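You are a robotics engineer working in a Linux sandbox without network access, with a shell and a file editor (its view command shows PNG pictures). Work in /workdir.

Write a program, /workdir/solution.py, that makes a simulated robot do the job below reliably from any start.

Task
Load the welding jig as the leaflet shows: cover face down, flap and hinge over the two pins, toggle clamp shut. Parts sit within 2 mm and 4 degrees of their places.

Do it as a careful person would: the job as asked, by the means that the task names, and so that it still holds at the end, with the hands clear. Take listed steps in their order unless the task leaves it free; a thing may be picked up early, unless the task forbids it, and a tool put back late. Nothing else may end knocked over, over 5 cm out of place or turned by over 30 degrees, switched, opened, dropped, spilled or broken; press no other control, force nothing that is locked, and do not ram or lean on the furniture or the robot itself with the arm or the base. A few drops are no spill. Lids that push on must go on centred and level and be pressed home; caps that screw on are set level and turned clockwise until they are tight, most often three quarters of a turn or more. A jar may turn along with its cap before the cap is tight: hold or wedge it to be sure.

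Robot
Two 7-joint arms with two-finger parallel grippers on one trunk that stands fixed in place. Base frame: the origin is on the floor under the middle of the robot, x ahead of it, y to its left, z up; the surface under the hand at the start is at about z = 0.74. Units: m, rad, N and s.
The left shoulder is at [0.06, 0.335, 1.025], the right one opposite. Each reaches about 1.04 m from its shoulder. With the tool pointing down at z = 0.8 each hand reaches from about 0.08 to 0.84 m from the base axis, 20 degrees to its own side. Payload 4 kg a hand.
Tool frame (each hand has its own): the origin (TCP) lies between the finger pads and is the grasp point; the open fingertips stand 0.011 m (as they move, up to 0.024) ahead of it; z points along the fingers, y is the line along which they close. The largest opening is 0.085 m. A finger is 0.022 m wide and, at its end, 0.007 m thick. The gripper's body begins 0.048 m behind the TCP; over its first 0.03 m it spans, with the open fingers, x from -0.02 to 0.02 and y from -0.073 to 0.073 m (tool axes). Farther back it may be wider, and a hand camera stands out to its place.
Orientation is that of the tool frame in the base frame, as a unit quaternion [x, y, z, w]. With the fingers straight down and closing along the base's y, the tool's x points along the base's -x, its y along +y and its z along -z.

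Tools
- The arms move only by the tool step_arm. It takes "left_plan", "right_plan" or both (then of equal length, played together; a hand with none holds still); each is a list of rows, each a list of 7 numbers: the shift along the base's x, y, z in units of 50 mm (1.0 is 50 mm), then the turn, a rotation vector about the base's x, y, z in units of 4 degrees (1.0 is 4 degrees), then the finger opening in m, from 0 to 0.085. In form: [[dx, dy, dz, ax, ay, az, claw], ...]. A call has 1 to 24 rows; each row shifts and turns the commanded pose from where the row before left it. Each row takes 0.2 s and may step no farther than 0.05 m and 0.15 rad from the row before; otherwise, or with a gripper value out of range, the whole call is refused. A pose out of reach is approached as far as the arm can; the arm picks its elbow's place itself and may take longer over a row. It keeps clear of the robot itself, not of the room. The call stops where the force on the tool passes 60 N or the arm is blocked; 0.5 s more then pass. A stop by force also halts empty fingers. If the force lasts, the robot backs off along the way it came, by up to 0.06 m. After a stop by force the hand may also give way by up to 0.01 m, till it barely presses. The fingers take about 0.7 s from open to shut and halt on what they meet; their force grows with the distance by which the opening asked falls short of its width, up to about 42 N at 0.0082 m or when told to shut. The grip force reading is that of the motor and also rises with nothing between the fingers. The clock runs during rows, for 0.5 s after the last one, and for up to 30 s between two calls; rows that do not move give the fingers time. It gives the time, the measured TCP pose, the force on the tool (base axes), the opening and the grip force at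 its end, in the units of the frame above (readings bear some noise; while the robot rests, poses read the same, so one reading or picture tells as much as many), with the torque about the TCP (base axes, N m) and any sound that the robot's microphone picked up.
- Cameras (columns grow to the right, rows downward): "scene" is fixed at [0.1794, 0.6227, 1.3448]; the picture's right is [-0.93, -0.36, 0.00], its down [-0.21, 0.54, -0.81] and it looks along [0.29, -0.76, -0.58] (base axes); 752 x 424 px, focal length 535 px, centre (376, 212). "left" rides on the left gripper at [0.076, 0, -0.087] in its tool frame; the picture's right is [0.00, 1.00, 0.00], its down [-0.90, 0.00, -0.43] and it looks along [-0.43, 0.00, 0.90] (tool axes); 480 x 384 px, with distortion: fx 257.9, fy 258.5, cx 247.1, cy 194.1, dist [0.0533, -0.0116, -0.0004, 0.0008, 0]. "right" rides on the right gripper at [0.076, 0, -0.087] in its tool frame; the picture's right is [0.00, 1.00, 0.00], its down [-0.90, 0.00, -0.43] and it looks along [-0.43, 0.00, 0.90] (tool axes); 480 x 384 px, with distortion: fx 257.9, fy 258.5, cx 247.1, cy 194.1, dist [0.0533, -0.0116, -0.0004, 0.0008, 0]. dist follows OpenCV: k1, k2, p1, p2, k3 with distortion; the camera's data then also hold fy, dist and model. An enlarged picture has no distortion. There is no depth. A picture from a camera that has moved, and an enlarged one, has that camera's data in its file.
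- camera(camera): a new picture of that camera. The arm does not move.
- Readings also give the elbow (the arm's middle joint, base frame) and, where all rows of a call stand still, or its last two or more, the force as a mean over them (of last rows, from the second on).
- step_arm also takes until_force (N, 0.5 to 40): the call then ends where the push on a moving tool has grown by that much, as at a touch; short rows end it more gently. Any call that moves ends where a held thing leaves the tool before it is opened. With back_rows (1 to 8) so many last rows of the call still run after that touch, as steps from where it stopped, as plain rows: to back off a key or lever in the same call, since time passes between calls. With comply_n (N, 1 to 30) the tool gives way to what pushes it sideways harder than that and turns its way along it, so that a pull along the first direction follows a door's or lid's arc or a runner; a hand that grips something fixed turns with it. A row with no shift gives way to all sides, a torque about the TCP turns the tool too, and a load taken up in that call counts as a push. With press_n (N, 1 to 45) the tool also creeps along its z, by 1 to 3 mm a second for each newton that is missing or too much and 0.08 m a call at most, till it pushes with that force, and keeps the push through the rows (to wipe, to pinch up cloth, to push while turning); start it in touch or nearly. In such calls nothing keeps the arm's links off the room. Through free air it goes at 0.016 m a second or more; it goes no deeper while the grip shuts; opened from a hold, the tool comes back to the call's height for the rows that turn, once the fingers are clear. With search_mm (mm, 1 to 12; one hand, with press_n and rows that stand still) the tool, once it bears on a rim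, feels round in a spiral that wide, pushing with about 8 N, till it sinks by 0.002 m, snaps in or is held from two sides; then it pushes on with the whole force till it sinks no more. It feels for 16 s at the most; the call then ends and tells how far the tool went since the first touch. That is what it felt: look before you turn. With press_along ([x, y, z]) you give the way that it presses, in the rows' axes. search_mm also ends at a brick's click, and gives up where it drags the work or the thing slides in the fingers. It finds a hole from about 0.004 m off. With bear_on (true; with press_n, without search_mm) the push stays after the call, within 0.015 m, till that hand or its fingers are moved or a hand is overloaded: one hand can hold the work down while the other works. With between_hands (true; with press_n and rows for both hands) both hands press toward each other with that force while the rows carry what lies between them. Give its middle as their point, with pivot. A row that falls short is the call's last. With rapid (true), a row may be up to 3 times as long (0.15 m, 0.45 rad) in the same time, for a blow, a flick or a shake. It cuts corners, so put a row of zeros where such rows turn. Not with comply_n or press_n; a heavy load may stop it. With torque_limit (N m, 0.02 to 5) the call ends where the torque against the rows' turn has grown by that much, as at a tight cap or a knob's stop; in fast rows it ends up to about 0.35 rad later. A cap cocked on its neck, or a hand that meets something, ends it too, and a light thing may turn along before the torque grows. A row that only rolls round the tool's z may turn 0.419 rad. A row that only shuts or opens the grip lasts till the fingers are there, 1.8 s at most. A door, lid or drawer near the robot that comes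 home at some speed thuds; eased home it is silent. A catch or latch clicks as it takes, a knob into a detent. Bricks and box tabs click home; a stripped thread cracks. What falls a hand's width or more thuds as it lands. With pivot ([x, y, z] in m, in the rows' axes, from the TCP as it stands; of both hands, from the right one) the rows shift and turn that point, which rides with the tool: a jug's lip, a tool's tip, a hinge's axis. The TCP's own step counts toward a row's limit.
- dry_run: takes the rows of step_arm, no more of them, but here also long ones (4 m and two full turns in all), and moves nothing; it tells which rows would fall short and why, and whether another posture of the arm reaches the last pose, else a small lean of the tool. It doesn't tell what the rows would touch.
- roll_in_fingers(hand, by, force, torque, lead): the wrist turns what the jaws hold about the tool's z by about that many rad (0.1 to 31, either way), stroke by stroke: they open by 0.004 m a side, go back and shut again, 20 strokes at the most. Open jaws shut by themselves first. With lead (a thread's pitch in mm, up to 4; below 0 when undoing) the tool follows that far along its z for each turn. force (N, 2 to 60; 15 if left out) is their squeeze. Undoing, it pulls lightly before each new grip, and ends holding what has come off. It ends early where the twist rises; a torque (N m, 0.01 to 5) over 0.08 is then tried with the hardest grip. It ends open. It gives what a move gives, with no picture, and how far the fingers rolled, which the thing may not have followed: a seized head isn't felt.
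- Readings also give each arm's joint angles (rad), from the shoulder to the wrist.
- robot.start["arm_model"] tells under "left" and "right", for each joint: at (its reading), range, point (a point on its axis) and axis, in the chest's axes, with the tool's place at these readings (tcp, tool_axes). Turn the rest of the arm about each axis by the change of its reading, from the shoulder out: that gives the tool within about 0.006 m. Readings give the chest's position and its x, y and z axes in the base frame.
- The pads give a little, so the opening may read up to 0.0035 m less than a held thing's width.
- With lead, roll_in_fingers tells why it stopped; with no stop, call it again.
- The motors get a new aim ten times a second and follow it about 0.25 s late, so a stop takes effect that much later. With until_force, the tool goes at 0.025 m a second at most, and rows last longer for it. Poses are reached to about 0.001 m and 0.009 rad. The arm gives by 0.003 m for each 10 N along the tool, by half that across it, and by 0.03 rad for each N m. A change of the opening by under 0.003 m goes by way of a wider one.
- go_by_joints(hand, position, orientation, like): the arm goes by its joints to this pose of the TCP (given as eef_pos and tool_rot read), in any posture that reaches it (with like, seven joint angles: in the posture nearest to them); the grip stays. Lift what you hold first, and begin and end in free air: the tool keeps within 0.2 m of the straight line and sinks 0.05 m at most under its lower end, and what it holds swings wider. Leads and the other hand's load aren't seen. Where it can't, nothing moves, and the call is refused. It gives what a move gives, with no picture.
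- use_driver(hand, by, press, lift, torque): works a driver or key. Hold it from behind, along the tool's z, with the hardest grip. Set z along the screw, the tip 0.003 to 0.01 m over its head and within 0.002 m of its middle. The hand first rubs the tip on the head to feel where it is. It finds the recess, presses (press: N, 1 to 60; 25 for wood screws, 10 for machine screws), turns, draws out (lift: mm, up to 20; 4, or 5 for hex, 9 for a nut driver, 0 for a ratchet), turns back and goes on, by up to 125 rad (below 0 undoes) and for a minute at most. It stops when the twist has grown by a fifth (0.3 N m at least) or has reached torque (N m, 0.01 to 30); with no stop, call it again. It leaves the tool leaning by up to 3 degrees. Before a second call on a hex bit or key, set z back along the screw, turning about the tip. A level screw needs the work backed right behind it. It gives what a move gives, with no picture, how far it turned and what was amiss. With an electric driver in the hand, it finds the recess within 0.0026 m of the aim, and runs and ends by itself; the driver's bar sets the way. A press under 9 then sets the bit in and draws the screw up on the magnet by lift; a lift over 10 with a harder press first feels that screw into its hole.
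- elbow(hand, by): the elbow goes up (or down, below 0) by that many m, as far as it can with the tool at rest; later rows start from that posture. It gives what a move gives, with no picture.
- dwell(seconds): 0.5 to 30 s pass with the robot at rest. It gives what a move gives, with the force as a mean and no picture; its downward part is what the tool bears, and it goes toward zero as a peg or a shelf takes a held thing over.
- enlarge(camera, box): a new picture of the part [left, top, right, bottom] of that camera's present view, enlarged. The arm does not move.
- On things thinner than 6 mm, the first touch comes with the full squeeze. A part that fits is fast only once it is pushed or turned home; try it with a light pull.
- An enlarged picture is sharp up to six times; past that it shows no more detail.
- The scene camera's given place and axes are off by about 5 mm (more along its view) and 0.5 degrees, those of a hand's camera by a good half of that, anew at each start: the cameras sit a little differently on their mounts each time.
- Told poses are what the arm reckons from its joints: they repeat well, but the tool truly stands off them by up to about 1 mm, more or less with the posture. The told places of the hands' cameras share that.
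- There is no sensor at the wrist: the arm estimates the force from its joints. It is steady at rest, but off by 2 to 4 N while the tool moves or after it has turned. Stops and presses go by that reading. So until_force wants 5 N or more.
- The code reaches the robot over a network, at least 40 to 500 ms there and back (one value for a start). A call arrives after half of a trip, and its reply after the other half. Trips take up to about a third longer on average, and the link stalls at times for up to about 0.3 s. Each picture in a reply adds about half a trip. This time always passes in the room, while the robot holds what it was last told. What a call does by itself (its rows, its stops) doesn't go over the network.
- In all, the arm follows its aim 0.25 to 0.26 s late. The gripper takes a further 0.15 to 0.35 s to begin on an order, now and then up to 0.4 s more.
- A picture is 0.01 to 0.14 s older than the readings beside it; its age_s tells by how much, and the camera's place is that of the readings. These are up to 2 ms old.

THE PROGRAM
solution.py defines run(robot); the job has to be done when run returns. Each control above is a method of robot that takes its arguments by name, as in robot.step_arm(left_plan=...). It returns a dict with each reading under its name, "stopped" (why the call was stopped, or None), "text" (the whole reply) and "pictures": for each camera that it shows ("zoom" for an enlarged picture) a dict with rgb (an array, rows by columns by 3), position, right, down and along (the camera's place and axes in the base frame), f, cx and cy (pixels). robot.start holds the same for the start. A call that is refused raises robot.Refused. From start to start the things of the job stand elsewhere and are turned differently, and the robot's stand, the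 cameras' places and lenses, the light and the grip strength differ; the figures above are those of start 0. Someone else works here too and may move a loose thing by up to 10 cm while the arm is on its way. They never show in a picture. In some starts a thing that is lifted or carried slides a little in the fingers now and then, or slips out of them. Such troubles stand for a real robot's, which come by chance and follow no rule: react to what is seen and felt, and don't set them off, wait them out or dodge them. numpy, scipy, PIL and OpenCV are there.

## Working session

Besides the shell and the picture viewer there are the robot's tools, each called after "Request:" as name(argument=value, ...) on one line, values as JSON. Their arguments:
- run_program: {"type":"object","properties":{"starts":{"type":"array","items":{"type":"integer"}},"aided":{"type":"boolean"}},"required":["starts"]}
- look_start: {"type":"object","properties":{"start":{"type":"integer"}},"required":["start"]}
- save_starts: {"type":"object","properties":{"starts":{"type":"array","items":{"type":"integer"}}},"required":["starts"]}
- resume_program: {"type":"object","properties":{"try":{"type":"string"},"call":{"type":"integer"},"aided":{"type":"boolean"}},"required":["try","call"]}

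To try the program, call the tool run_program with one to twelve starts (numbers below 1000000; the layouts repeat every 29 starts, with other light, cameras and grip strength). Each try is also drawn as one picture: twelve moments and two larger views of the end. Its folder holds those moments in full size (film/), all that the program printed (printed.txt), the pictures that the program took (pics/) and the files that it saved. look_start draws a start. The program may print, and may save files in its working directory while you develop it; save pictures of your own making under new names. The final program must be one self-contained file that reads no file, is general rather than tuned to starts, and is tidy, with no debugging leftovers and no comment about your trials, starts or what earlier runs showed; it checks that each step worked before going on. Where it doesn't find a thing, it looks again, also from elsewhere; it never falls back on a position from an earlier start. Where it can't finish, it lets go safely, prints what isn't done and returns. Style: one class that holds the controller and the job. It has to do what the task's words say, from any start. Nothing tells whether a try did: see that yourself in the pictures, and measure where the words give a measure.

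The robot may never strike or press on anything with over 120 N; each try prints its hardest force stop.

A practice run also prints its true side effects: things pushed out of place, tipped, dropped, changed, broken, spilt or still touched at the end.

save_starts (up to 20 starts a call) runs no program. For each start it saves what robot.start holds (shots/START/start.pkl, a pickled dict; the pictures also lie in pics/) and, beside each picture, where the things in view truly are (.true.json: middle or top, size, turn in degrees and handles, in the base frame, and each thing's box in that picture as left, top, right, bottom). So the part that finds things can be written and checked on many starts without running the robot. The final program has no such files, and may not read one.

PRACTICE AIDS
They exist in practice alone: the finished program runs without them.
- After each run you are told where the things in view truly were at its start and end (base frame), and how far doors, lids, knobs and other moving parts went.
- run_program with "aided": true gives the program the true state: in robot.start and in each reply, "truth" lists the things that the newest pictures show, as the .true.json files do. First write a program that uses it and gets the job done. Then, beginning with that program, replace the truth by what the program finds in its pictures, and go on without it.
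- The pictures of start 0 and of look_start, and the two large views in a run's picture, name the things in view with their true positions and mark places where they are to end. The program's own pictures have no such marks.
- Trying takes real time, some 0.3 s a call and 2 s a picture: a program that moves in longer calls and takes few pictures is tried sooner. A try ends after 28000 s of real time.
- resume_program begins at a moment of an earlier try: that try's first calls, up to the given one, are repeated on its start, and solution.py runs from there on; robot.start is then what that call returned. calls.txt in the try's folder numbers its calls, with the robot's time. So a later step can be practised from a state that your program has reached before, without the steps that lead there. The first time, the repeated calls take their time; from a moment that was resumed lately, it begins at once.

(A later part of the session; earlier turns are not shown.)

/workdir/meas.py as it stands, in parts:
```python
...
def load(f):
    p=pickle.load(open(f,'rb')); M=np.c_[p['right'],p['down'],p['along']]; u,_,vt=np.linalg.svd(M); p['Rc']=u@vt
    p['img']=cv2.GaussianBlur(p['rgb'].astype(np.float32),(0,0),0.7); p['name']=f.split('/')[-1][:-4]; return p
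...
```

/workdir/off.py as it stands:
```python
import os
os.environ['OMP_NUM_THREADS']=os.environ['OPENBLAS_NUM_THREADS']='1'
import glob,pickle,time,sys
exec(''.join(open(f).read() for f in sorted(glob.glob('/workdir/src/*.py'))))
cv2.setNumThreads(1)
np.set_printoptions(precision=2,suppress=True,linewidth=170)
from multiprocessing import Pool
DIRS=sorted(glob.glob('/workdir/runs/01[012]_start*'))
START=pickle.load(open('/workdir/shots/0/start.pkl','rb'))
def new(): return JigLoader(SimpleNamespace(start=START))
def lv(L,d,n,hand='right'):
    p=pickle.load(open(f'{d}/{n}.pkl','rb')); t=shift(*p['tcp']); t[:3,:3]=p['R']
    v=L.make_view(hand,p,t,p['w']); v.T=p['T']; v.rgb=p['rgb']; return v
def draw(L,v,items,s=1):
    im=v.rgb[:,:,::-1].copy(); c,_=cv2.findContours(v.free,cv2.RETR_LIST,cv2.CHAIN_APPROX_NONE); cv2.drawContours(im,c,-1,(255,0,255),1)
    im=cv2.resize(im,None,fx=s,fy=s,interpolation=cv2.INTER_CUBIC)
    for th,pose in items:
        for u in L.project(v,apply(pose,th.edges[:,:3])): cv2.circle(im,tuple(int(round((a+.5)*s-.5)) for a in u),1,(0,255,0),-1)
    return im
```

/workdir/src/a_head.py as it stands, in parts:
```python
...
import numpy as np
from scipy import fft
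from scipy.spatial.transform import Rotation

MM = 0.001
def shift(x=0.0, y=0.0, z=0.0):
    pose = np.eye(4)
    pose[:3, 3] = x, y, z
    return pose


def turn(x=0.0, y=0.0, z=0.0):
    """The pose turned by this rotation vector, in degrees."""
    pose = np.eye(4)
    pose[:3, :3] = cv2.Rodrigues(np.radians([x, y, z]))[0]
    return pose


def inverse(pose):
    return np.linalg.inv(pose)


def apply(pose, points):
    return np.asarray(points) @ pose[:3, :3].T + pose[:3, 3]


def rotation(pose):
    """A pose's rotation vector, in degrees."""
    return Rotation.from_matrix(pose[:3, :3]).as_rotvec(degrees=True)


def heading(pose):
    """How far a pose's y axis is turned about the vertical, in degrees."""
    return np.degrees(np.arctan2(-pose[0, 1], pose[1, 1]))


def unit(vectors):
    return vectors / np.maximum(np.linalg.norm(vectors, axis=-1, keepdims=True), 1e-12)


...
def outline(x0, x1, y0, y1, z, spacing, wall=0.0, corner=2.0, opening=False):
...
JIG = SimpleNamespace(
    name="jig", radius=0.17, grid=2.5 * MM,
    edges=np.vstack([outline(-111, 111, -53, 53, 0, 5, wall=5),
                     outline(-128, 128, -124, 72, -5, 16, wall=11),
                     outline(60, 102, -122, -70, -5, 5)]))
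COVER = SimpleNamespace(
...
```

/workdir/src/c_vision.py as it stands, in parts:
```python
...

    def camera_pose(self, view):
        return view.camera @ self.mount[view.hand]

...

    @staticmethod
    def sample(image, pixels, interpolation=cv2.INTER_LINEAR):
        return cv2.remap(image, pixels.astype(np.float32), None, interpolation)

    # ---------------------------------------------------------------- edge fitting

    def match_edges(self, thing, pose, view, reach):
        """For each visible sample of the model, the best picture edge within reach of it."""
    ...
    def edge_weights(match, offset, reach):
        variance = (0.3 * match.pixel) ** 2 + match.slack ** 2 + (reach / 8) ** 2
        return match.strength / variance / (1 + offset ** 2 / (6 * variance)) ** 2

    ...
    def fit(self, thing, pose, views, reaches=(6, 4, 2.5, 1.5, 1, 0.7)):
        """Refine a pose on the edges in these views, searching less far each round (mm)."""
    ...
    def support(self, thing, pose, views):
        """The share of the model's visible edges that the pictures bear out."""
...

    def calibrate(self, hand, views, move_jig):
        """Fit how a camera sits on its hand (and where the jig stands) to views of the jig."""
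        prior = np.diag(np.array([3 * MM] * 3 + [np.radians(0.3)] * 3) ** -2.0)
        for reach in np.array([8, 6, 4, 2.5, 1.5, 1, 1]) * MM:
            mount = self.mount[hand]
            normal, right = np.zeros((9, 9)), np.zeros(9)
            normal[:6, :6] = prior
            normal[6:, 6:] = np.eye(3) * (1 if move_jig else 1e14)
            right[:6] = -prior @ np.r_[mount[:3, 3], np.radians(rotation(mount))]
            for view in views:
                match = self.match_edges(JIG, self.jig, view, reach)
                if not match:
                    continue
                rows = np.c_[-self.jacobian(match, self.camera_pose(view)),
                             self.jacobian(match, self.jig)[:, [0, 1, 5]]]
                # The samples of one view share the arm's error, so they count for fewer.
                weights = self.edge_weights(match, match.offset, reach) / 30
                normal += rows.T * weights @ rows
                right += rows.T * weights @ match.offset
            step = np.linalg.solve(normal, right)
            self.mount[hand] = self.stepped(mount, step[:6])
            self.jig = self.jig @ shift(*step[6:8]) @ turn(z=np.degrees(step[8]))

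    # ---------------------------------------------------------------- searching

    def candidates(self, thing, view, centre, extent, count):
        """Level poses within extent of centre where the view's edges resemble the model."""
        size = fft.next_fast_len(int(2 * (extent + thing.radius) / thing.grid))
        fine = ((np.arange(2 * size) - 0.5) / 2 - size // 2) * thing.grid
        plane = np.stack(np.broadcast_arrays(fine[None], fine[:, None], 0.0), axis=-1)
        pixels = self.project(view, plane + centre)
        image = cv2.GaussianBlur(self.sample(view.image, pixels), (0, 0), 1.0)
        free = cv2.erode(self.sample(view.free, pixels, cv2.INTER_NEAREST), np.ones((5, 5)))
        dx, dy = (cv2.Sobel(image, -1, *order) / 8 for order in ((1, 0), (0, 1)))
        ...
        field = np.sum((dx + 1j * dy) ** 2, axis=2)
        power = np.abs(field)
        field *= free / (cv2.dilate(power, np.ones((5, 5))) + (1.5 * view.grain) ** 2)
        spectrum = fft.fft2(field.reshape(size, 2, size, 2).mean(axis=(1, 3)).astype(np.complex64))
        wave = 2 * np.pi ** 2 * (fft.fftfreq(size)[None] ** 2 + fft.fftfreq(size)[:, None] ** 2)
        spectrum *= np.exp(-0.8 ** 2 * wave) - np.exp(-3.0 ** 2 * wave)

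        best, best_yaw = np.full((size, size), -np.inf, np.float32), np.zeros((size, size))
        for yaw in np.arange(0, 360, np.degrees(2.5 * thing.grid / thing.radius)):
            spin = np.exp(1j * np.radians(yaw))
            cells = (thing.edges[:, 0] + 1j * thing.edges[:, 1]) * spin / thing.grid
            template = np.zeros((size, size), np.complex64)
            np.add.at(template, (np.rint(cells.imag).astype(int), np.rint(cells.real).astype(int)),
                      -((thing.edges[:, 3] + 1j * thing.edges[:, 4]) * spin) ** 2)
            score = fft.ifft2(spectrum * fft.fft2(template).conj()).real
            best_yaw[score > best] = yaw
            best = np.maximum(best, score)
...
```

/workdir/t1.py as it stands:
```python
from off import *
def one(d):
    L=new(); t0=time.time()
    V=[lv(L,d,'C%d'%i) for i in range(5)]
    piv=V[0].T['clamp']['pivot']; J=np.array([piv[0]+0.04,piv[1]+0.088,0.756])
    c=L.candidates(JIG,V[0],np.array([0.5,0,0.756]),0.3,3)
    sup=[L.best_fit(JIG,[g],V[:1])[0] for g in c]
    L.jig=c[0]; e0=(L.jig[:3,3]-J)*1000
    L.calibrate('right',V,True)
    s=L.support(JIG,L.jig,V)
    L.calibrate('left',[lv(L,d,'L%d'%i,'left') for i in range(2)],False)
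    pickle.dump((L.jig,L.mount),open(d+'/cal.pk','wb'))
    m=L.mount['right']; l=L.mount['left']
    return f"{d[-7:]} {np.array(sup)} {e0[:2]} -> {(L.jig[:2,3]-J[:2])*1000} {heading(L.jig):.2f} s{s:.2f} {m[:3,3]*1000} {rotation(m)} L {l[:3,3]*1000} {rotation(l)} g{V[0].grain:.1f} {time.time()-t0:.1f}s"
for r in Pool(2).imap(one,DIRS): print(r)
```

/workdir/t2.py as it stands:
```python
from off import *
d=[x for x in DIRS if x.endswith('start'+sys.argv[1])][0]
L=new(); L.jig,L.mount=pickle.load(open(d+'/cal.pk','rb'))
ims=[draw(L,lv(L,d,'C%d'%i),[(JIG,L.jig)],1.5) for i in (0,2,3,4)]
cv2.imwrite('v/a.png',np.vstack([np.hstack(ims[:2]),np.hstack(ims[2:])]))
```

View /workdir/v/a.png

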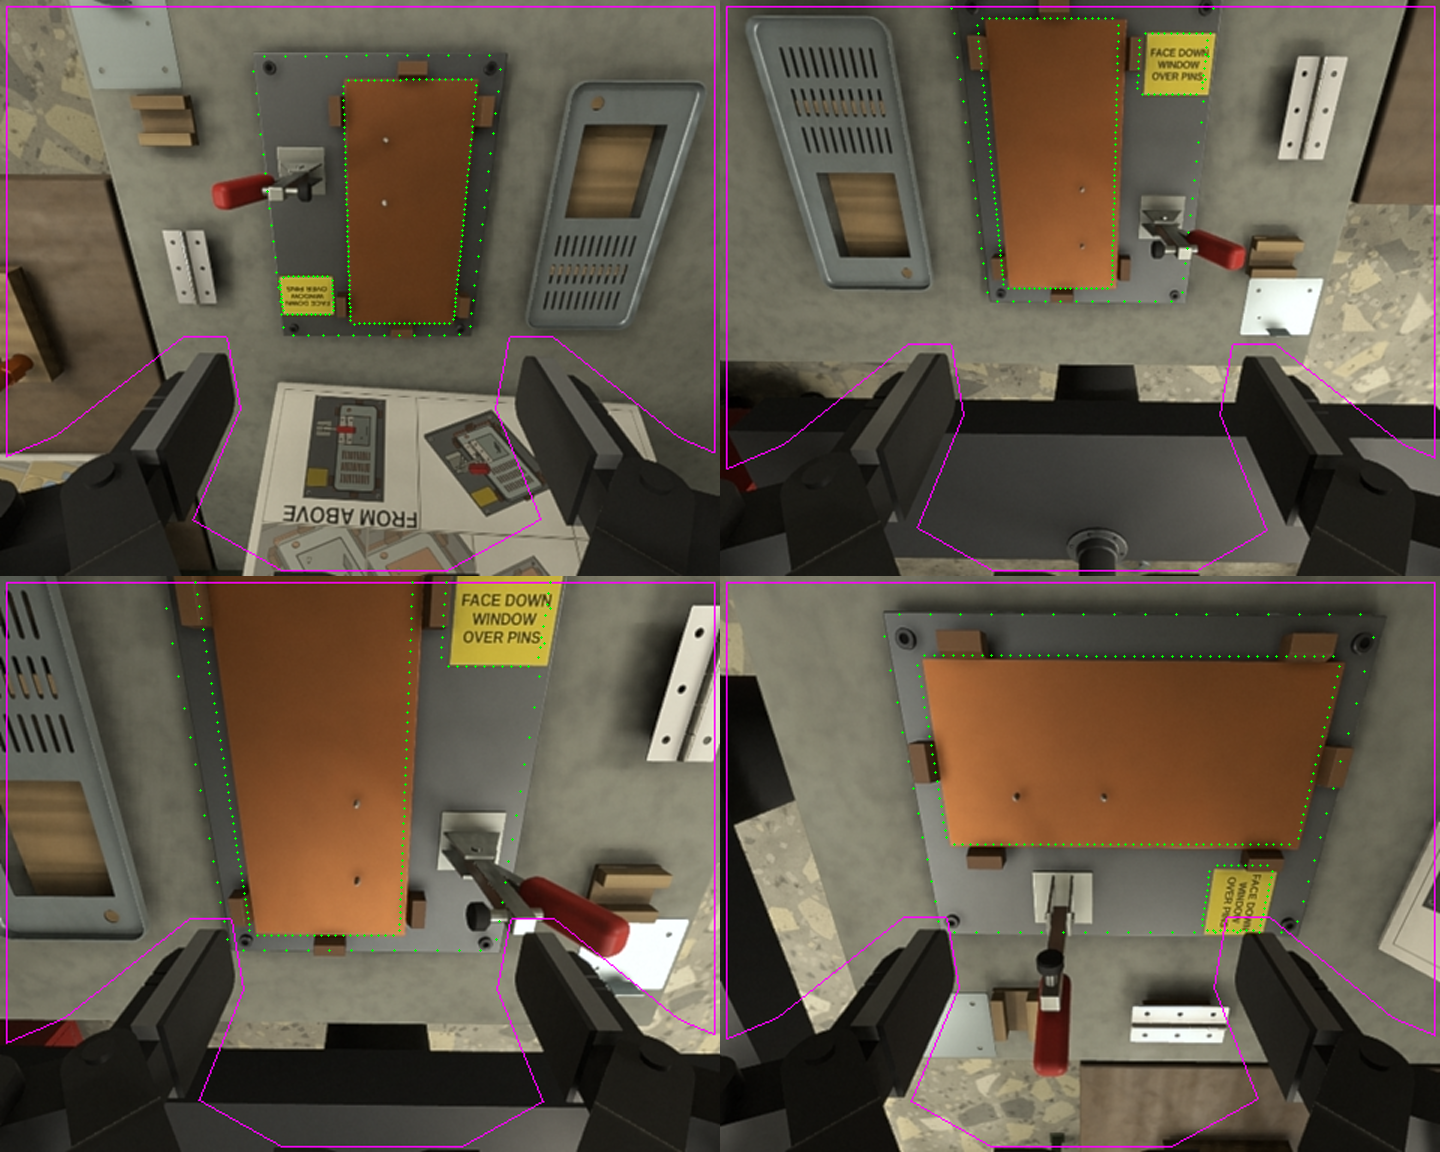

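```bash
cd /workdir && python - <<'E'
s=open('src/c_vision.py').read()
i=s.index('    def calibrate'); j=s.index('    # ---------------------------------------------------------------- searching')
s=s[:i]+'''    def calibrate(self, hand, views, move_jig):
        """Fit how a camera sits on its hand (and where the jig stands) to views of the jig."""
        sightings = []
        for view in views:
            guesses = self.candidates(JIG, view, self.jig[:3, 3], 0.03, 1, [heading(self.jig)])
            pose = self.fit(JIG, guesses[0], [view])
            match = self.match_edges(JIG, pose, view, MM)
            if match:
                to_camera = inverse(self.camera_pose(view))
                # The samples of one view share the arm's error, so they count for fewer.
                weights = np.sqrt(self.edge_weights(match, match.offset, MM) / 10)
                sightings.append((
                    inverse(view.camera), apply(inverse(pose), match.points),
                    unit(apply(to_camera, match.points + match.offset[:, None] * match.normals)),
                    weights[:, None] * match.normals @ to_camera[:3, :3].T))

        def poses(values):
            return (shift(*values[:3] * 3 * MM) @ turn(*values[3:6] * 0.3),
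                    self.jig @ shift(*values[6:8] * move_jig) @ turn(z=values[8] * 100 * move_jig))

        def errors(values):
            mount, jig = poses(values)
            result = [values]
            for to_hand, samples, rays, normals in sightings:
                points = apply(inverse(mount) @ to_hand @ jig, samples)
                miss = points - rays * np.linalg.norm(points, axis=1, keepdims=True)
                result.append(np.sum(miss * normals, axis=1))
            return np.concatenate(result)

        self.mount[hand], self.jig = poses(least_squares(errors, np.zeros(9), method="lm").x)

'''+s[j:]
s=s.replace("def candidates(self, thing, view, centre, extent, count):","def candidates(self, thing, view, centre, extent, count, yaws=None):")
s=s.replace("for yaw in np.arange(0, 360, np.degrees(2.5 * thing.grid / thing.radius)):","for yaw in yaws or np.arange(0, 360, np.degrees(2.5 * thing.grid / thing.radius)):")
open('src/c_vision.py','w').write(s)
s=open('src/a_head.py').read()
s=s.replace("from scipy import fft\n","from scipy import fft\nfrom scipy.optimize import least_squares\n")
open('src/a_head.py','w').write(s)
E
python t1.py
```

```text
start22 [0.67 0.45 0.37] [-1.   2.5] -> [-0.1  -0.21] -0.01 s0.70 [-1.6  -0.06  4.19] [ 0.1  -0.1  -0.02] L [ 0.55  2.54 -3.91] [ 0.11 -0.2   0.06] g0.8 1.1s
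start25 [0.68 0.41 0.46] [-1.  0.] -> [ 0.51 -2.33] 0.19 s0.71 [-2.33  1.5  -4.85] [ 0.01 -0.08 -0.01] L [ 2.16 -0.08 -2.47] [ 0.24 -0.06 -0.21] g0.7 0.7s
start30 [0.7  0.48 0.39] [-1.  -2.5] -> [ 1.38 -1.15] 0.20 s0.71 [1.77 3.09 4.23] [ 0.32 -0.09 -0.06] L [ 2.52  2.48 -3.29] [ 0.3  -0.39 -0.41] g0.8 0.6s
_start0 [0.7  0.49 0.42] [-1.   2.5] -> [-1.86  1.04] 0.05 s0.71 [-2.58  2.03 -1.86] [0.46 0.13 0.07] L [-0.11  1.38  1.22] [ 0.51 -0.14 -0.18] g0.8 1.1s
start10 [0.71 0.42 0.41] [1.5 0. ] -> [0.45 1.33] 0.28 s0.72 [ 1.5  -0.67 -2.55] [0.15 0.07 0.04] L [-1.11  2.02  2.98] [ 0.12  0.09 -0.16] g0.8 0.6s
start11 [0.68 0.45 0.42] [1.5 2.5] -> [1.39 0.98] 0.33 s0.69 [-0.5   0.56  2.42] [0.17 0.11 0.04] L [-0.44 -1.76  3.28] [ 0.01  0.13 -0.41] g1.0 0.6s
start12 [0.74 0.47 0.41] [-3.5  0. ] -> [-0.44  0.38] -0.03 s0.70 [ 0.38  1.34 -0.03] [0.02 0.17 0.11] L [-0.27 -0.11 -0.7 ] [ 0.28 -0.01 -0.18] g1.3 0.9s
_start2 [0.67 0.44 0.44] [-1.  0.] -> [-1.06 -1.02] 0.22 s0.70 [0.36 1.85 2.65] [ 0.46 -0.08 -0.04] L [-0.09  0.78  7.02] [ 0.4  -0.07 -0.29] g1.3 0.7s
_start3 [0.65 0.38 0.4 ] [1.5 0. ] -> [-0.05 -0.9 ] -0.18 s0.67 [ 1.84 -1.53  6.49] [ 0.28 -0.2  -0.11] L [ 1.25  1.56 -3.63] [ 0.56 -0.15  0.26] g0.8 0.7s
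_start4 [0.73 0.48 0.39] [-1.  5.] -> [0.76 0.52] -0.16 s0.71 [-0.79  1.48  2.56] [ 0.24 -0.37 -0.18] L [ 4.33  0.08 -8.55] [ 0.16 -0.09  0.18] g0.8 0.7s
_start5 [0.72 0.49 0.46] [1.5 2.5] -> [ 1.3  -0.54] 0.03 s0.69 [-0.81 -1.06  1.05] [-0.1  -0.09  0.  ] L [ 0.68  2.65 -3.42] [-0.1   0.44  0.02] g1.2 0.6s
_start6 [0.72 0.42 0.45] [-1.  0.] -> [ 0.7  -0.68] 0.08 s0.72 [-0.36  1.31 -3.38] [ 0.12 -0.02  0.01] L [2.65 4.26 0.01] [0.31 0.03 0.14] g0.9 0.6s
_start7 [0.73 0.45 0.49] [4.  2.5] -> [0.52 0.  ] 0.31 s0.72 [-0.39 -2.49  0.43] [ 0.21 -0.12 -0.07] L [-2.56  3.33 -1.19] [ 0.44 -0.11 -0.17] g0.8 0.6s
_start8 [0.67 0.43 0.37] [1.5 0. ] -> [-0.86  0.8 ] 0.68 s0.69 [ 1.71  0.02 -1.48] [ 0.32 -0.08 -0.05] L [-2.57 -0.86 -3.09] [ 0.19  0.25 -0.38] g1.6 0.6s
_start9 [0.7  0.45 0.35] [1.5 0. ] -> [-0.29 -1.3 ] 0.18 s0.72 [ 0.25 -1.47 -4.73] [ 0.05 -0.1  -0.04] L [1.49 1.51 2.94] [ 0.28 -0.02 -0.04] g1.0 1.0s
start13 [0.62 0.58 0.39] [-1.  0.] -> [ 0.81 -1.44] 0.30 s0.58 [-0.01  2.91 -4.53] [ 0.41 -0.15 -0.11] L [ 2.78 -0.17  0.8 ] [ 0.18  0.05 -0.59] g1.5 0.7s
start14 [0.69 0.41 0.48] [1.5 2.5] -> [-0.63  0.34] 0.11 s0.67 [ 0.08 -1.02  1.66] [ 0.3  -0.02 -0.01] L [-3.85  2.62  4.9 ] [ 0.33  0.03 -0.18] g1.0 1.1s
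start15 [0.65 0.35 0.35] [-1.  0.] -> [0.59 0.88] -0.03 s0.65 [ 1.86  1.5  -0.03] [ 0.07  0.06 -0.02] L [1.2  0.5  4.73] [0.42 0.08 0.03] g0.7 1.0s
start16 [0.61 0.38 0.4 ] [-3.5  2.5] -> [-0.81 -0.47] 0.27 s0.59 [-0.8   5.65 -3.4 ] [ 0.46 -0.25 -0.11] L [ 1.04  2.25 -2.1 ] [ 0.18  0.43 -0.16] g0.9 1.0s
start17 [0.71 0.4  0.38] [-3.5 -2.5] -> [-0.3  -0.84] 0.10 s0.71 [ 2.02  1.71 -4.54] [0.02 0.08 0.05] L [0.75 0.41 4.81] [ 0.28 -0.02 -0.13] g1.3 1.0s
start18 [0.62 0.38 0.37] [-1.  0.] -> [-0.58  0.48] -0.14 s0.65 [1.41 1.31 2.15] [ 0.16 -0.18 -0.07] L [0.12 1.82 2.13] [-0.04  0.04 -0.11] g1.0 0.9s
start20 [0.66 0.58 0.4 ] [-1.  -2.5] -> [ 0.61 -1.01] -0.20 s0.67 [ 1.23 -1.75 -0.81] [-0.16 -0.03 -0.02] L [ 0.88  1.   -4.78] [ 0.34 -0.03 -0.07] g1.2 1.0s
start21 [0.64 0.61 0.48] [4.  2.5] -> [-9.2   1.66] 0.29 s0.20 [ 3.13 51.97 30.38] [ 9.26 -0.54 -0.98] L [-1.46  6.25  0.31] [ 0.32  0.04 -0.27] g1.0 0.6s
start23 [0.7  0.37 0.43] [-3.5 -2.5] -> [-1.26 -0.94] 0.13 s0.68 [-0.14  2.63  7.03] [0.18 0.2  0.09] L [-2.58  2.49  0.1 ] [ 0.44 -0.05 -0.34] g1.4 1.0s
start24 [0.7  0.41 0.45] [-1.  0.] -> [1.35 0.31] 0.25 s0.67 [ 1.18  4.16 -5.01] [ 0.36 -0.23 -0.13] L [-0.08  0.27  4.91] [ 0.2  -0.09 -0.01] g1.1 0.7s
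start26 [0.65 0.4  0.44] [-1.   2.5] -> [0.54 1.04] -0.15 s0.66 [-2.17 -1.7   3.62] [-0.03  0.1   0.03] L [-1.72  0.74  2.04] [ 0.14 -0.06  0.01] g1.4 1.1s
start27 [0.66 0.44 0.43] [1.5 0. ] -> [1.15 0.3 ] 0.19 s0.71 [0.5  0.52 0.44] [0.17 0.08 0.05] L [-0.64  1.48 -0.53] [ 0.29 -0.07  0.13] g1.2 0.7s
```

```bash
cd /workdir && python t2.py 21; cat > t3.py <<'E'
from off import *
def one(d):
    L=new(); L.jig,L.mount=pickle.load(open(d+'/cal.pk','rb'))
    out=[]
    for n,h in [('C%d'%i,'right') for i in range(5)]+[('L0','left'),('L1','left')]:
        v=lv(L,d,n,h); m=L.match_edges(JIG,L.jig,v,2.5*MM)
        r=np.full(len(JIG.edges),np.nan)
        outw=np.cross(JIG.edges[m.index,3:6],[0,0,1]); k=np.sum(m.normals*outw,1)
        ok=(m.strength>0.5)&(m.slack==0)
        r[m.index[ok]]=(m.offset/k)[ok]*1000; out.append(r)
    return out
R=np.array(Pool(2).map(one,[d for d in DIRS if not d.endswith('t21')]))
E=JIG.edges; brk=[0]+[i for i in range(1,len(E)) if np.abs(E[i,3:6]-E[i-1,3:6]).max()>0.1]+[len(E)]
import warnings; warnings.simplefilter('ignore')
for a,b in zip(brk,brk[1:]):
    print(E[a:b,:3].mean(0)*1000, np.nanmedian(R[:,:,a:b],axis=(0,2)), 'sd',np.nanstd(np.nanmedian(R[:,:,a:b],axis=2),axis=0), np.mean(~np.isnan(R[:,:,a:b])).round(2))
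E
python t3.py
```

```text
[ -0. -53.   0.] [ 0.11 -0.14 -0.04 -0.12 -0.02 -0.09 -0.19] sd [0.17 0.18 0.14 0.11 0.12 0.12 0.07] 0.98
[111.  -0.   0.] [-0.64 -0.44 -0.4    nan -0.38 -0.33   nan] sd [0.22 0.16 0.17  nan 0.14 0.11  nan] 0.71
[ 0. 53.  0.] [ 0.13  0.07 -0.08 -0.12 -0.19 -0.09 -0.17] sd [0.16 0.17 0.13 0.12 0.17 0.1  0.07] 0.94
[-111.    0.    0.] [ 0.32  0.09 -0.09 -0.06 -0.23 -0.26  0.08] sd [0.34 0.24 0.37 0.27 0.38 0.18 0.14] 1.0
[   0. -124.   -5.] [-1.14 -0.84 -0.59 -0.42 -0.31 -0.55 -0.47] sd [0.6  0.53 0.34 0.28 0.32 0.25 0.31] 0.87
[128. -26.  -5.] [1.05 0.09  nan  nan 1.37  nan  nan] sd [0.35 0.69  nan  nan 0.43  nan  nan] 0.37
[-0. 72. -5.] [1.9  1.76 1.06 1.31 1.74 1.53 1.54] sd [1.02 1.2  0.4  0.23 0.34 0.36 0.33] 0.74
[-128.  -26.   -5.] [0.22 1.09 0.79 0.58 0.89 0.55 0.65] sd [0.86 0.31 0.31 0.36 0.42 0.21 0.22] 0.87
[  81. -122.   -5.] [-0.18  0.26  0.13  0.14  0.5   0.25  0.33] sd [0.14 0.28 0.21 0.15 0.33 0.14 0.08] 0.91
[102. -96.  -5.] [1.12 0.93 0.8  0.47 0.99 1.09 0.35] sd [0.25 0.19 0.25 0.   0.23 0.25 0.01] 0.7
[ 81. -70.  -5.] [ 0.51  0.39  0.26  0.12 -0.66  0.2  -0.11] sd [0.11 0.24 0.15 0.12 0.21 0.1  0.15] 0.99
[ 60. -96.  -5.] [-0.41 -0.54 -0.43 -0.32 -0.66 -0.63 -0.3 ] sd [0.3  0.22 0.18 0.4  0.18 0.18 0.12] 1.0
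```

View /workdir/v/a.png

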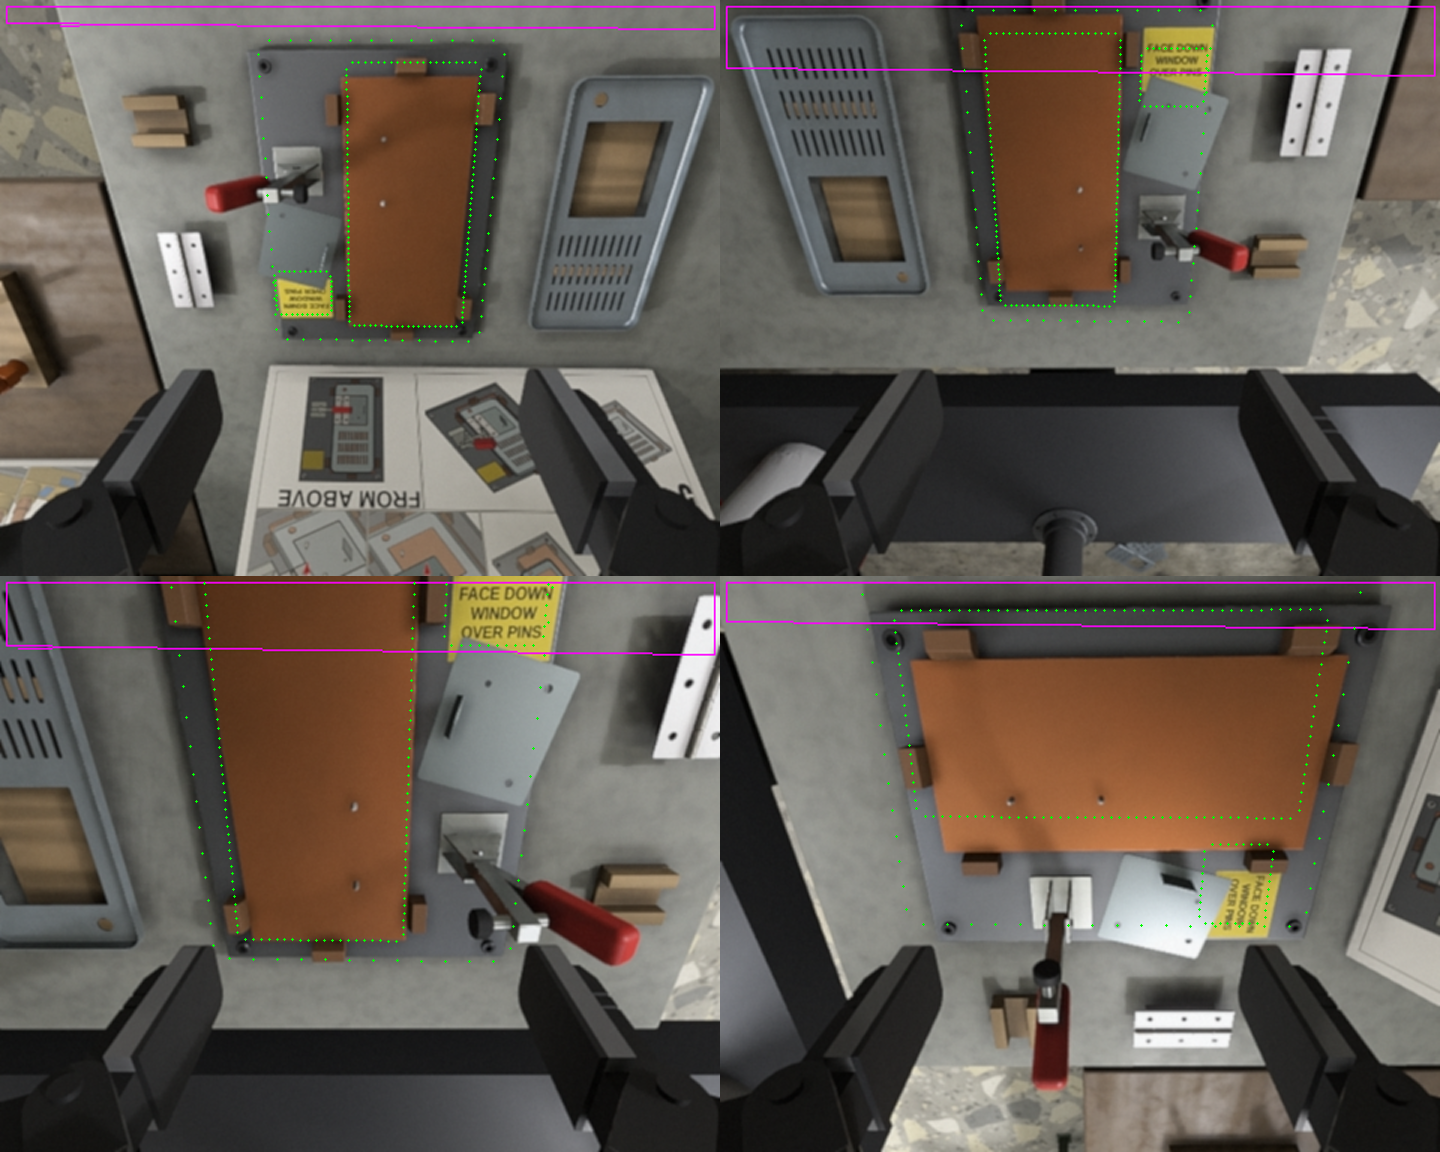

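```bash
cd /workdir && python - <<'E'
s=open('src/c_vision.py').read()
s=s.replace('''    def camera_pose(self, view):''','''    @staticmethod
    def colours_of(view):
        """The same view with the greys taken out, which leaves the jig's bed and label."""
        image = view.image - view.image.mean(axis=2, keepdims=True)
        return SimpleNamespace(**{**vars(view), "image": image})

    def camera_pose(self, view):''')
open('src/c_vision.py','w').write(s)
s=open('src/a_head.py').read()
s=s.replace('''                     outline(-128, 128, -124, 72, -5, 16, wall=11),
                     outline(60, 102, -122, -70, -5, 5)]))''','''                     outline(60.8, 103.2, -122.2, -69.8, -5, 5)]))''')
open('src/a_head.py','w').write(s)
s=open('t1.py').read()
s=s.replace("V=[lv(L,d,'C%d'%i)","V=[L.colours_of(lv(L,d,'C%d'%i))").replace("[lv(L,d,'L%d'%i,'left')","[L.colours_of(lv(L,d,'L%d'%i,'left'))")
open('t1.py','w').write(s)
s=open('t3.py').read()
s=s.replace("v=lv(L,d,n,h)","v=L.colours_of(lv(L,d,n,h))").replace("[d for d in DIRS if not d.endswith('t21')]","DIRS")
open('t3.py','w').write(s)
E
python t1.py; python t3.py
```

```text
start22 [0.88 0.5  0.48] [-1.   2.5] -> [-0.29 -0.09] -0.06 s0.91 [-1.68 -0.53  3.87] [-0.01 -0.09 -0.03] L [ 0.45  1.45 -4.61] [-0.11 -0.19  0.07] g0.8 0.7s
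start25 [0.88 0.49 0.48] [-1.  0.] -> [ 0.33 -2.16] 0.11 s0.92 [-2.5   1.13 -5.37] [-0.07 -0.06 -0.  ] L [ 1.83 -1.37 -3.27] [-0.   -0.04 -0.16] g0.7 0.7s
start30 [0.92 0.5  0.49] [-1.  -2.5] -> [ 1.27 -1.02] 0.16 s0.93 [1.67 2.65 3.98] [ 0.23 -0.09 -0.06] L [ 2.57  1.09 -3.71] [ 0.06 -0.43 -0.38] g0.8 0.6s
_start0 [0.9  0.5  0.49] [-1.   2.5] -> [-2.    1.15] -0.04 s0.92 [-2.67  1.85 -2.08] [0.42 0.13 0.1 ] L [-0.09  0.04  0.63] [ 0.27 -0.17 -0.08] g0.8 0.6s
start10 [0.91 0.5  0.49] [1.5 0. ] -> [0.28 1.43] 0.22 s0.91 [ 1.45 -0.98 -2.74] [0.09 0.07 0.04] L [-1.18  0.76  2.52] [-0.11  0.08 -0.12] g0.8 0.6s
start11 [0.91 0.48 0.49] [1.5 0. ] -> [1.18 1.14] 0.22 s0.89 [-0.54  0.36  2.01] [0.12 0.11 0.02] L [-0.7  -2.07  2.83] [-0.05  0.17 -0.4 ] g1.0 0.6s
start12 [0.93 0.49 0.49] [-3.5  0. ] -> [-0.59  0.5 ] -0.07 s0.91 [ 0.26  0.95 -0.2 ] [-0.05  0.18  0.1 ] L [-0.19 -1.42 -1.03] [ 0.06 -0.05 -0.13] g1.3 0.6s
_start2 [0.91 0.48 0.48] [-1.  0.] -> [-1.23 -0.82] 0.14 s0.92 [0.1  1.52 2.3 ] [ 0.4  -0.06 -0.04] L [-0.31 -0.24  6.5 ] [ 0.2  -0.06 -0.25] g1.3 0.6s
_start3 [0.83 0.48 0.39] [1.5 0. ] -> [-0.19 -0.8 ] -0.24 s0.85 [ 1.68 -2.    6.15] [ 0.19 -0.18 -0.11] L [ 1.12 -0.21 -4.33] [ 0.25 -0.2   0.42] g0.8 0.7s
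_start4 [0.91 0.49 0.49] [-1.  5.] -> [0.57 0.65] -0.27 s0.92 [-0.9   1.19  2.13] [ 0.18 -0.36 -0.17] L [ 4.12 -1.4  -9.29] [-0.1  -0.09  0.26] g0.8 0.7s
_start5 [0.93 0.5  0.48] [1.5 0. ] -> [ 1.13 -0.38] -0.04 s0.93 [-0.99 -1.31  0.76] [-0.15 -0.07 -0.  ] L [ 0.41  1.31 -3.94] [-0.33  0.47  0.07] g1.2 0.6s
_start6 [0.92 0.5  0.49] [-1.  0.] -> [ 0.52 -0.51] 0.00 s0.91 [-0.51  1.04 -3.8 ] [ 0.07 -0.   -0.01] L [ 2.59  3.32 -0.44] [0.13 0.01 0.18] g0.9 0.6s
_start7 [0.94 0.5  0.5 ] [4.  2.5] -> [0.36 0.17] 0.24 s0.93 [-0.61 -2.89  0.18] [ 0.14 -0.1  -0.05] L [-2.7   2.52 -1.72] [ 0.29 -0.12 -0.14] g0.8 0.6s
_start8 [0.87 0.45 0.43] [1.5 0. ] -> [-1.01  0.95] 0.64 s0.89 [ 1.69 -0.52 -1.76] [ 0.22 -0.09 -0.07] L [-2.91 -2.35 -4.03] [-0.08  0.28 -0.37] g1.6 0.6s
_start9 [0.89 0.5  0.48] [1.5 0. ] -> [-0.43 -1.17] 0.09 s0.91 [ 0.04 -1.94 -5.14] [-0.04 -0.07 -0.02] L [1.46 0.25 2.33] [ 0.05 -0.05  0.05] g1.0 0.6s
start13 [0.77 0.4  0.39] [1.5 0. ] -> [ 1.19 -0.91] -0.08 s0.83 [-1.67  1.29 -6.35] [0.14 0.08 0.07] L [ 2.14 -0.47  0.59] [ 0.25  0.05 -0.37] g1.5 0.6s
start14 [0.84 0.43 0.41] [1.5 0. ] -> [-0.76  0.47] 0.05 s0.85 [-0.09 -1.43  1.48] [ 0.22 -0.01 -0.  ] L [-3.95  1.61  4.35] [ 0.14  0.02 -0.13] g1.0 0.7s
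start15 [0.83 0.41 0.4 ] [-1.  0.] -> [0.43 1.01] -0.10 s0.83 [ 1.71  1.11 -0.42] [-0.01  0.07 -0.01] L [ 0.86 -0.76  3.86] [0.19 0.05 0.18] g0.7 0.7s
start16 [0.81 0.4  0.33] [-3.5  2.5] -> [-0.46 -0.24] 0.06 s0.82 [-2.    4.07 -5.22] [ 0.19 -0.08 -0.02] L [ 0.82  0.66 -2.89] [-0.02  0.39  0.01] g0.9 0.6s
start17 [0.91 0.47 0.47] [-1.  -2.5] -> [-0.48 -0.66] 0.01 s0.91 [ 1.78  1.34 -4.95] [-0.04  0.11  0.04] L [ 0.58 -0.11  4.44] [ 0.18 -0.01 -0.12] g1.3 0.6s
start18 [0.82 0.39 0.41] [-1.  0.] -> [-0.73  0.63] -0.22 s0.82 [1.07 1.03 1.76] [ 0.11 -0.14 -0.05] L [-0.02  0.76  1.54] [-0.23  0.02 -0.04] g1.0 0.6s
start20 [0.82 0.41 0.38] [ 1.5 -2.5] -> [ 0.49 -0.78] -0.31 s0.84 [ 0.92 -2.13 -1.26] [-0.23  0.   -0.  ] L [ 0.53 -0.7  -5.72] [ 0.04 -0.03  0.04] g1.2 0.6s
start21 [0.82 0.45 0.33] [4. 0.] -> [0.28 0.56] 0.03 s0.56 [-1.37 -5.05  7.7 ] [-0.38  0.01 -0.09] L [-0.56 -3.41 -4.52] [ 0.16  0.03 -0.07] g1.0 0.6s
start23 [0.88 0.46 0.46] [-3.5 -2.5] -> [-1.45 -0.72] 0.05 s0.88 [-0.35  2.36  6.43] [0.12 0.23 0.09] L [-2.85  1.82 -0.47] [ 0.31 -0.03 -0.31] g1.4 0.6s
start24 [0.9  0.48 0.48] [-1.  0.] -> [1.38 0.54] 0.06 s0.91 [ 0.68  2.91 -6.45] [ 0.13 -0.17 -0.11] L [-0.36 -0.39  4.27] [ 0.11 -0.09  0.08] g1.1 0.6s
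start26 [0.85 0.45 0.46] [-1.   2.5] -> [0.4  1.21] -0.24 s0.86 [-2.48 -2.17  3.15] [-0.14  0.14  0.06] L [-1.71 -0.41  1.69] [-0.05 -0.11  0.1 ] g1.4 0.6s
start27 [0.89 0.48 0.47] [1.5 0. ] -> [0.99 0.47] 0.12 s0.92 [0.26 0.14 0.19] [0.1  0.11 0.06] L [-0.59  0.71 -0.88] [ 0.14 -0.11  0.17] g1.2 0.6s
[ -0. -53.   0.] [ 0.15  0.04  0.03 -0.05 -0.   -0.01 -0.07] sd [0.32 0.19 0.17 0.09 0.1  0.08 0.04] 0.98
[111.  -0.   0.] [-0.16 -0.11 -0.11   nan -0.11 -0.06   nan] sd [0.3  0.23 0.27  nan 0.16 0.06  nan] 0.71
[ 0. 53.  0.] [ 0.09  0.1   0.01  0.04 -0.    0.05 -0.01] sd [0.2  0.13 0.14 0.09 0.18 0.06 0.05] 0.92
[-111.    0.    0.] [ 0.16  0.02 -0.02 -0.07 -0.15 -0.07  0.01] sd [0.17 0.16 0.29 0.29 0.16 0.13 0.13] 1.0
[  82.  -122.2   -5. ] [ 0.08  0.01 -0.04 -0.1  -0.01 -0.06 -0.02] sd [0.21 0.22 0.15 0.12 0.18 0.07 0.11] 0.9
[103.2 -96.   -5. ] [ 0.46  0.16  0.   -0.24  0.19 -0.   -0.14] sd [0.31 0.33 0.38 0.   0.3  0.1  0.06] 0.71
[ 82.  -69.8  -5. ] [-0.04 -0.1  -0.11 -0.14 -0.89 -0.26 -0.31] sd [0.19 0.21 0.12 0.15 0.21 0.08 0.14] 0.99
[ 60.8 -96.   -5. ] [ 0.04 -0.12  0.01  0.02 -0.3  -0.12 -0.09] sd [0.44 0.43 0.45 0.26 0.34 0.2  0.22] 0.97
```

```bash
cd /workdir && cat > t4.py <<'E'
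from off import *
for d in DIRS:
    L=new(); L.jig,L.mount=pickle.load(open(d+'/cal.pk','rb')); L.mount={h:np.eye(4) for h in L.mount}
    o=[]
    for i in range(5):
        v=L.colours_of(lv(L,d,'C%d'%i))
        g=L.candidates(JIG,v,L.jig[:3,3],0.03,1,[heading(L.jig)])[0]; p=L.fit(JIG,g,[v])
        o.append((L.support(JIG,p,[v]),np.linalg.norm(g[:3,3]-L.jig[:3,3])*1000,np.linalg.norm(p[:3,3]-L.jig[:3,3])*1000,np.linalg.norm(rotation(p))))
    o=np.array(o)
    if o[:,0].min()<0.8: print(d[-7:],*o.T)
E
python t4.py
```

```text
start13 [0.77 0.89 0.83 0.88 0.89] [0.   2.5  3.54 2.5  2.5 ] [4.92 6.33 6.48 6.72 7.06] [1.11 1.02 0.74 0.53 0.55]
start21 [0.82 0.87 0.85 0.59 0.83] [5.   5.   5.59 5.59 7.91] [10.67 10.06  9.91  9.47  9.46] [0.7  0.39 0.31 4.67 0.48]
```

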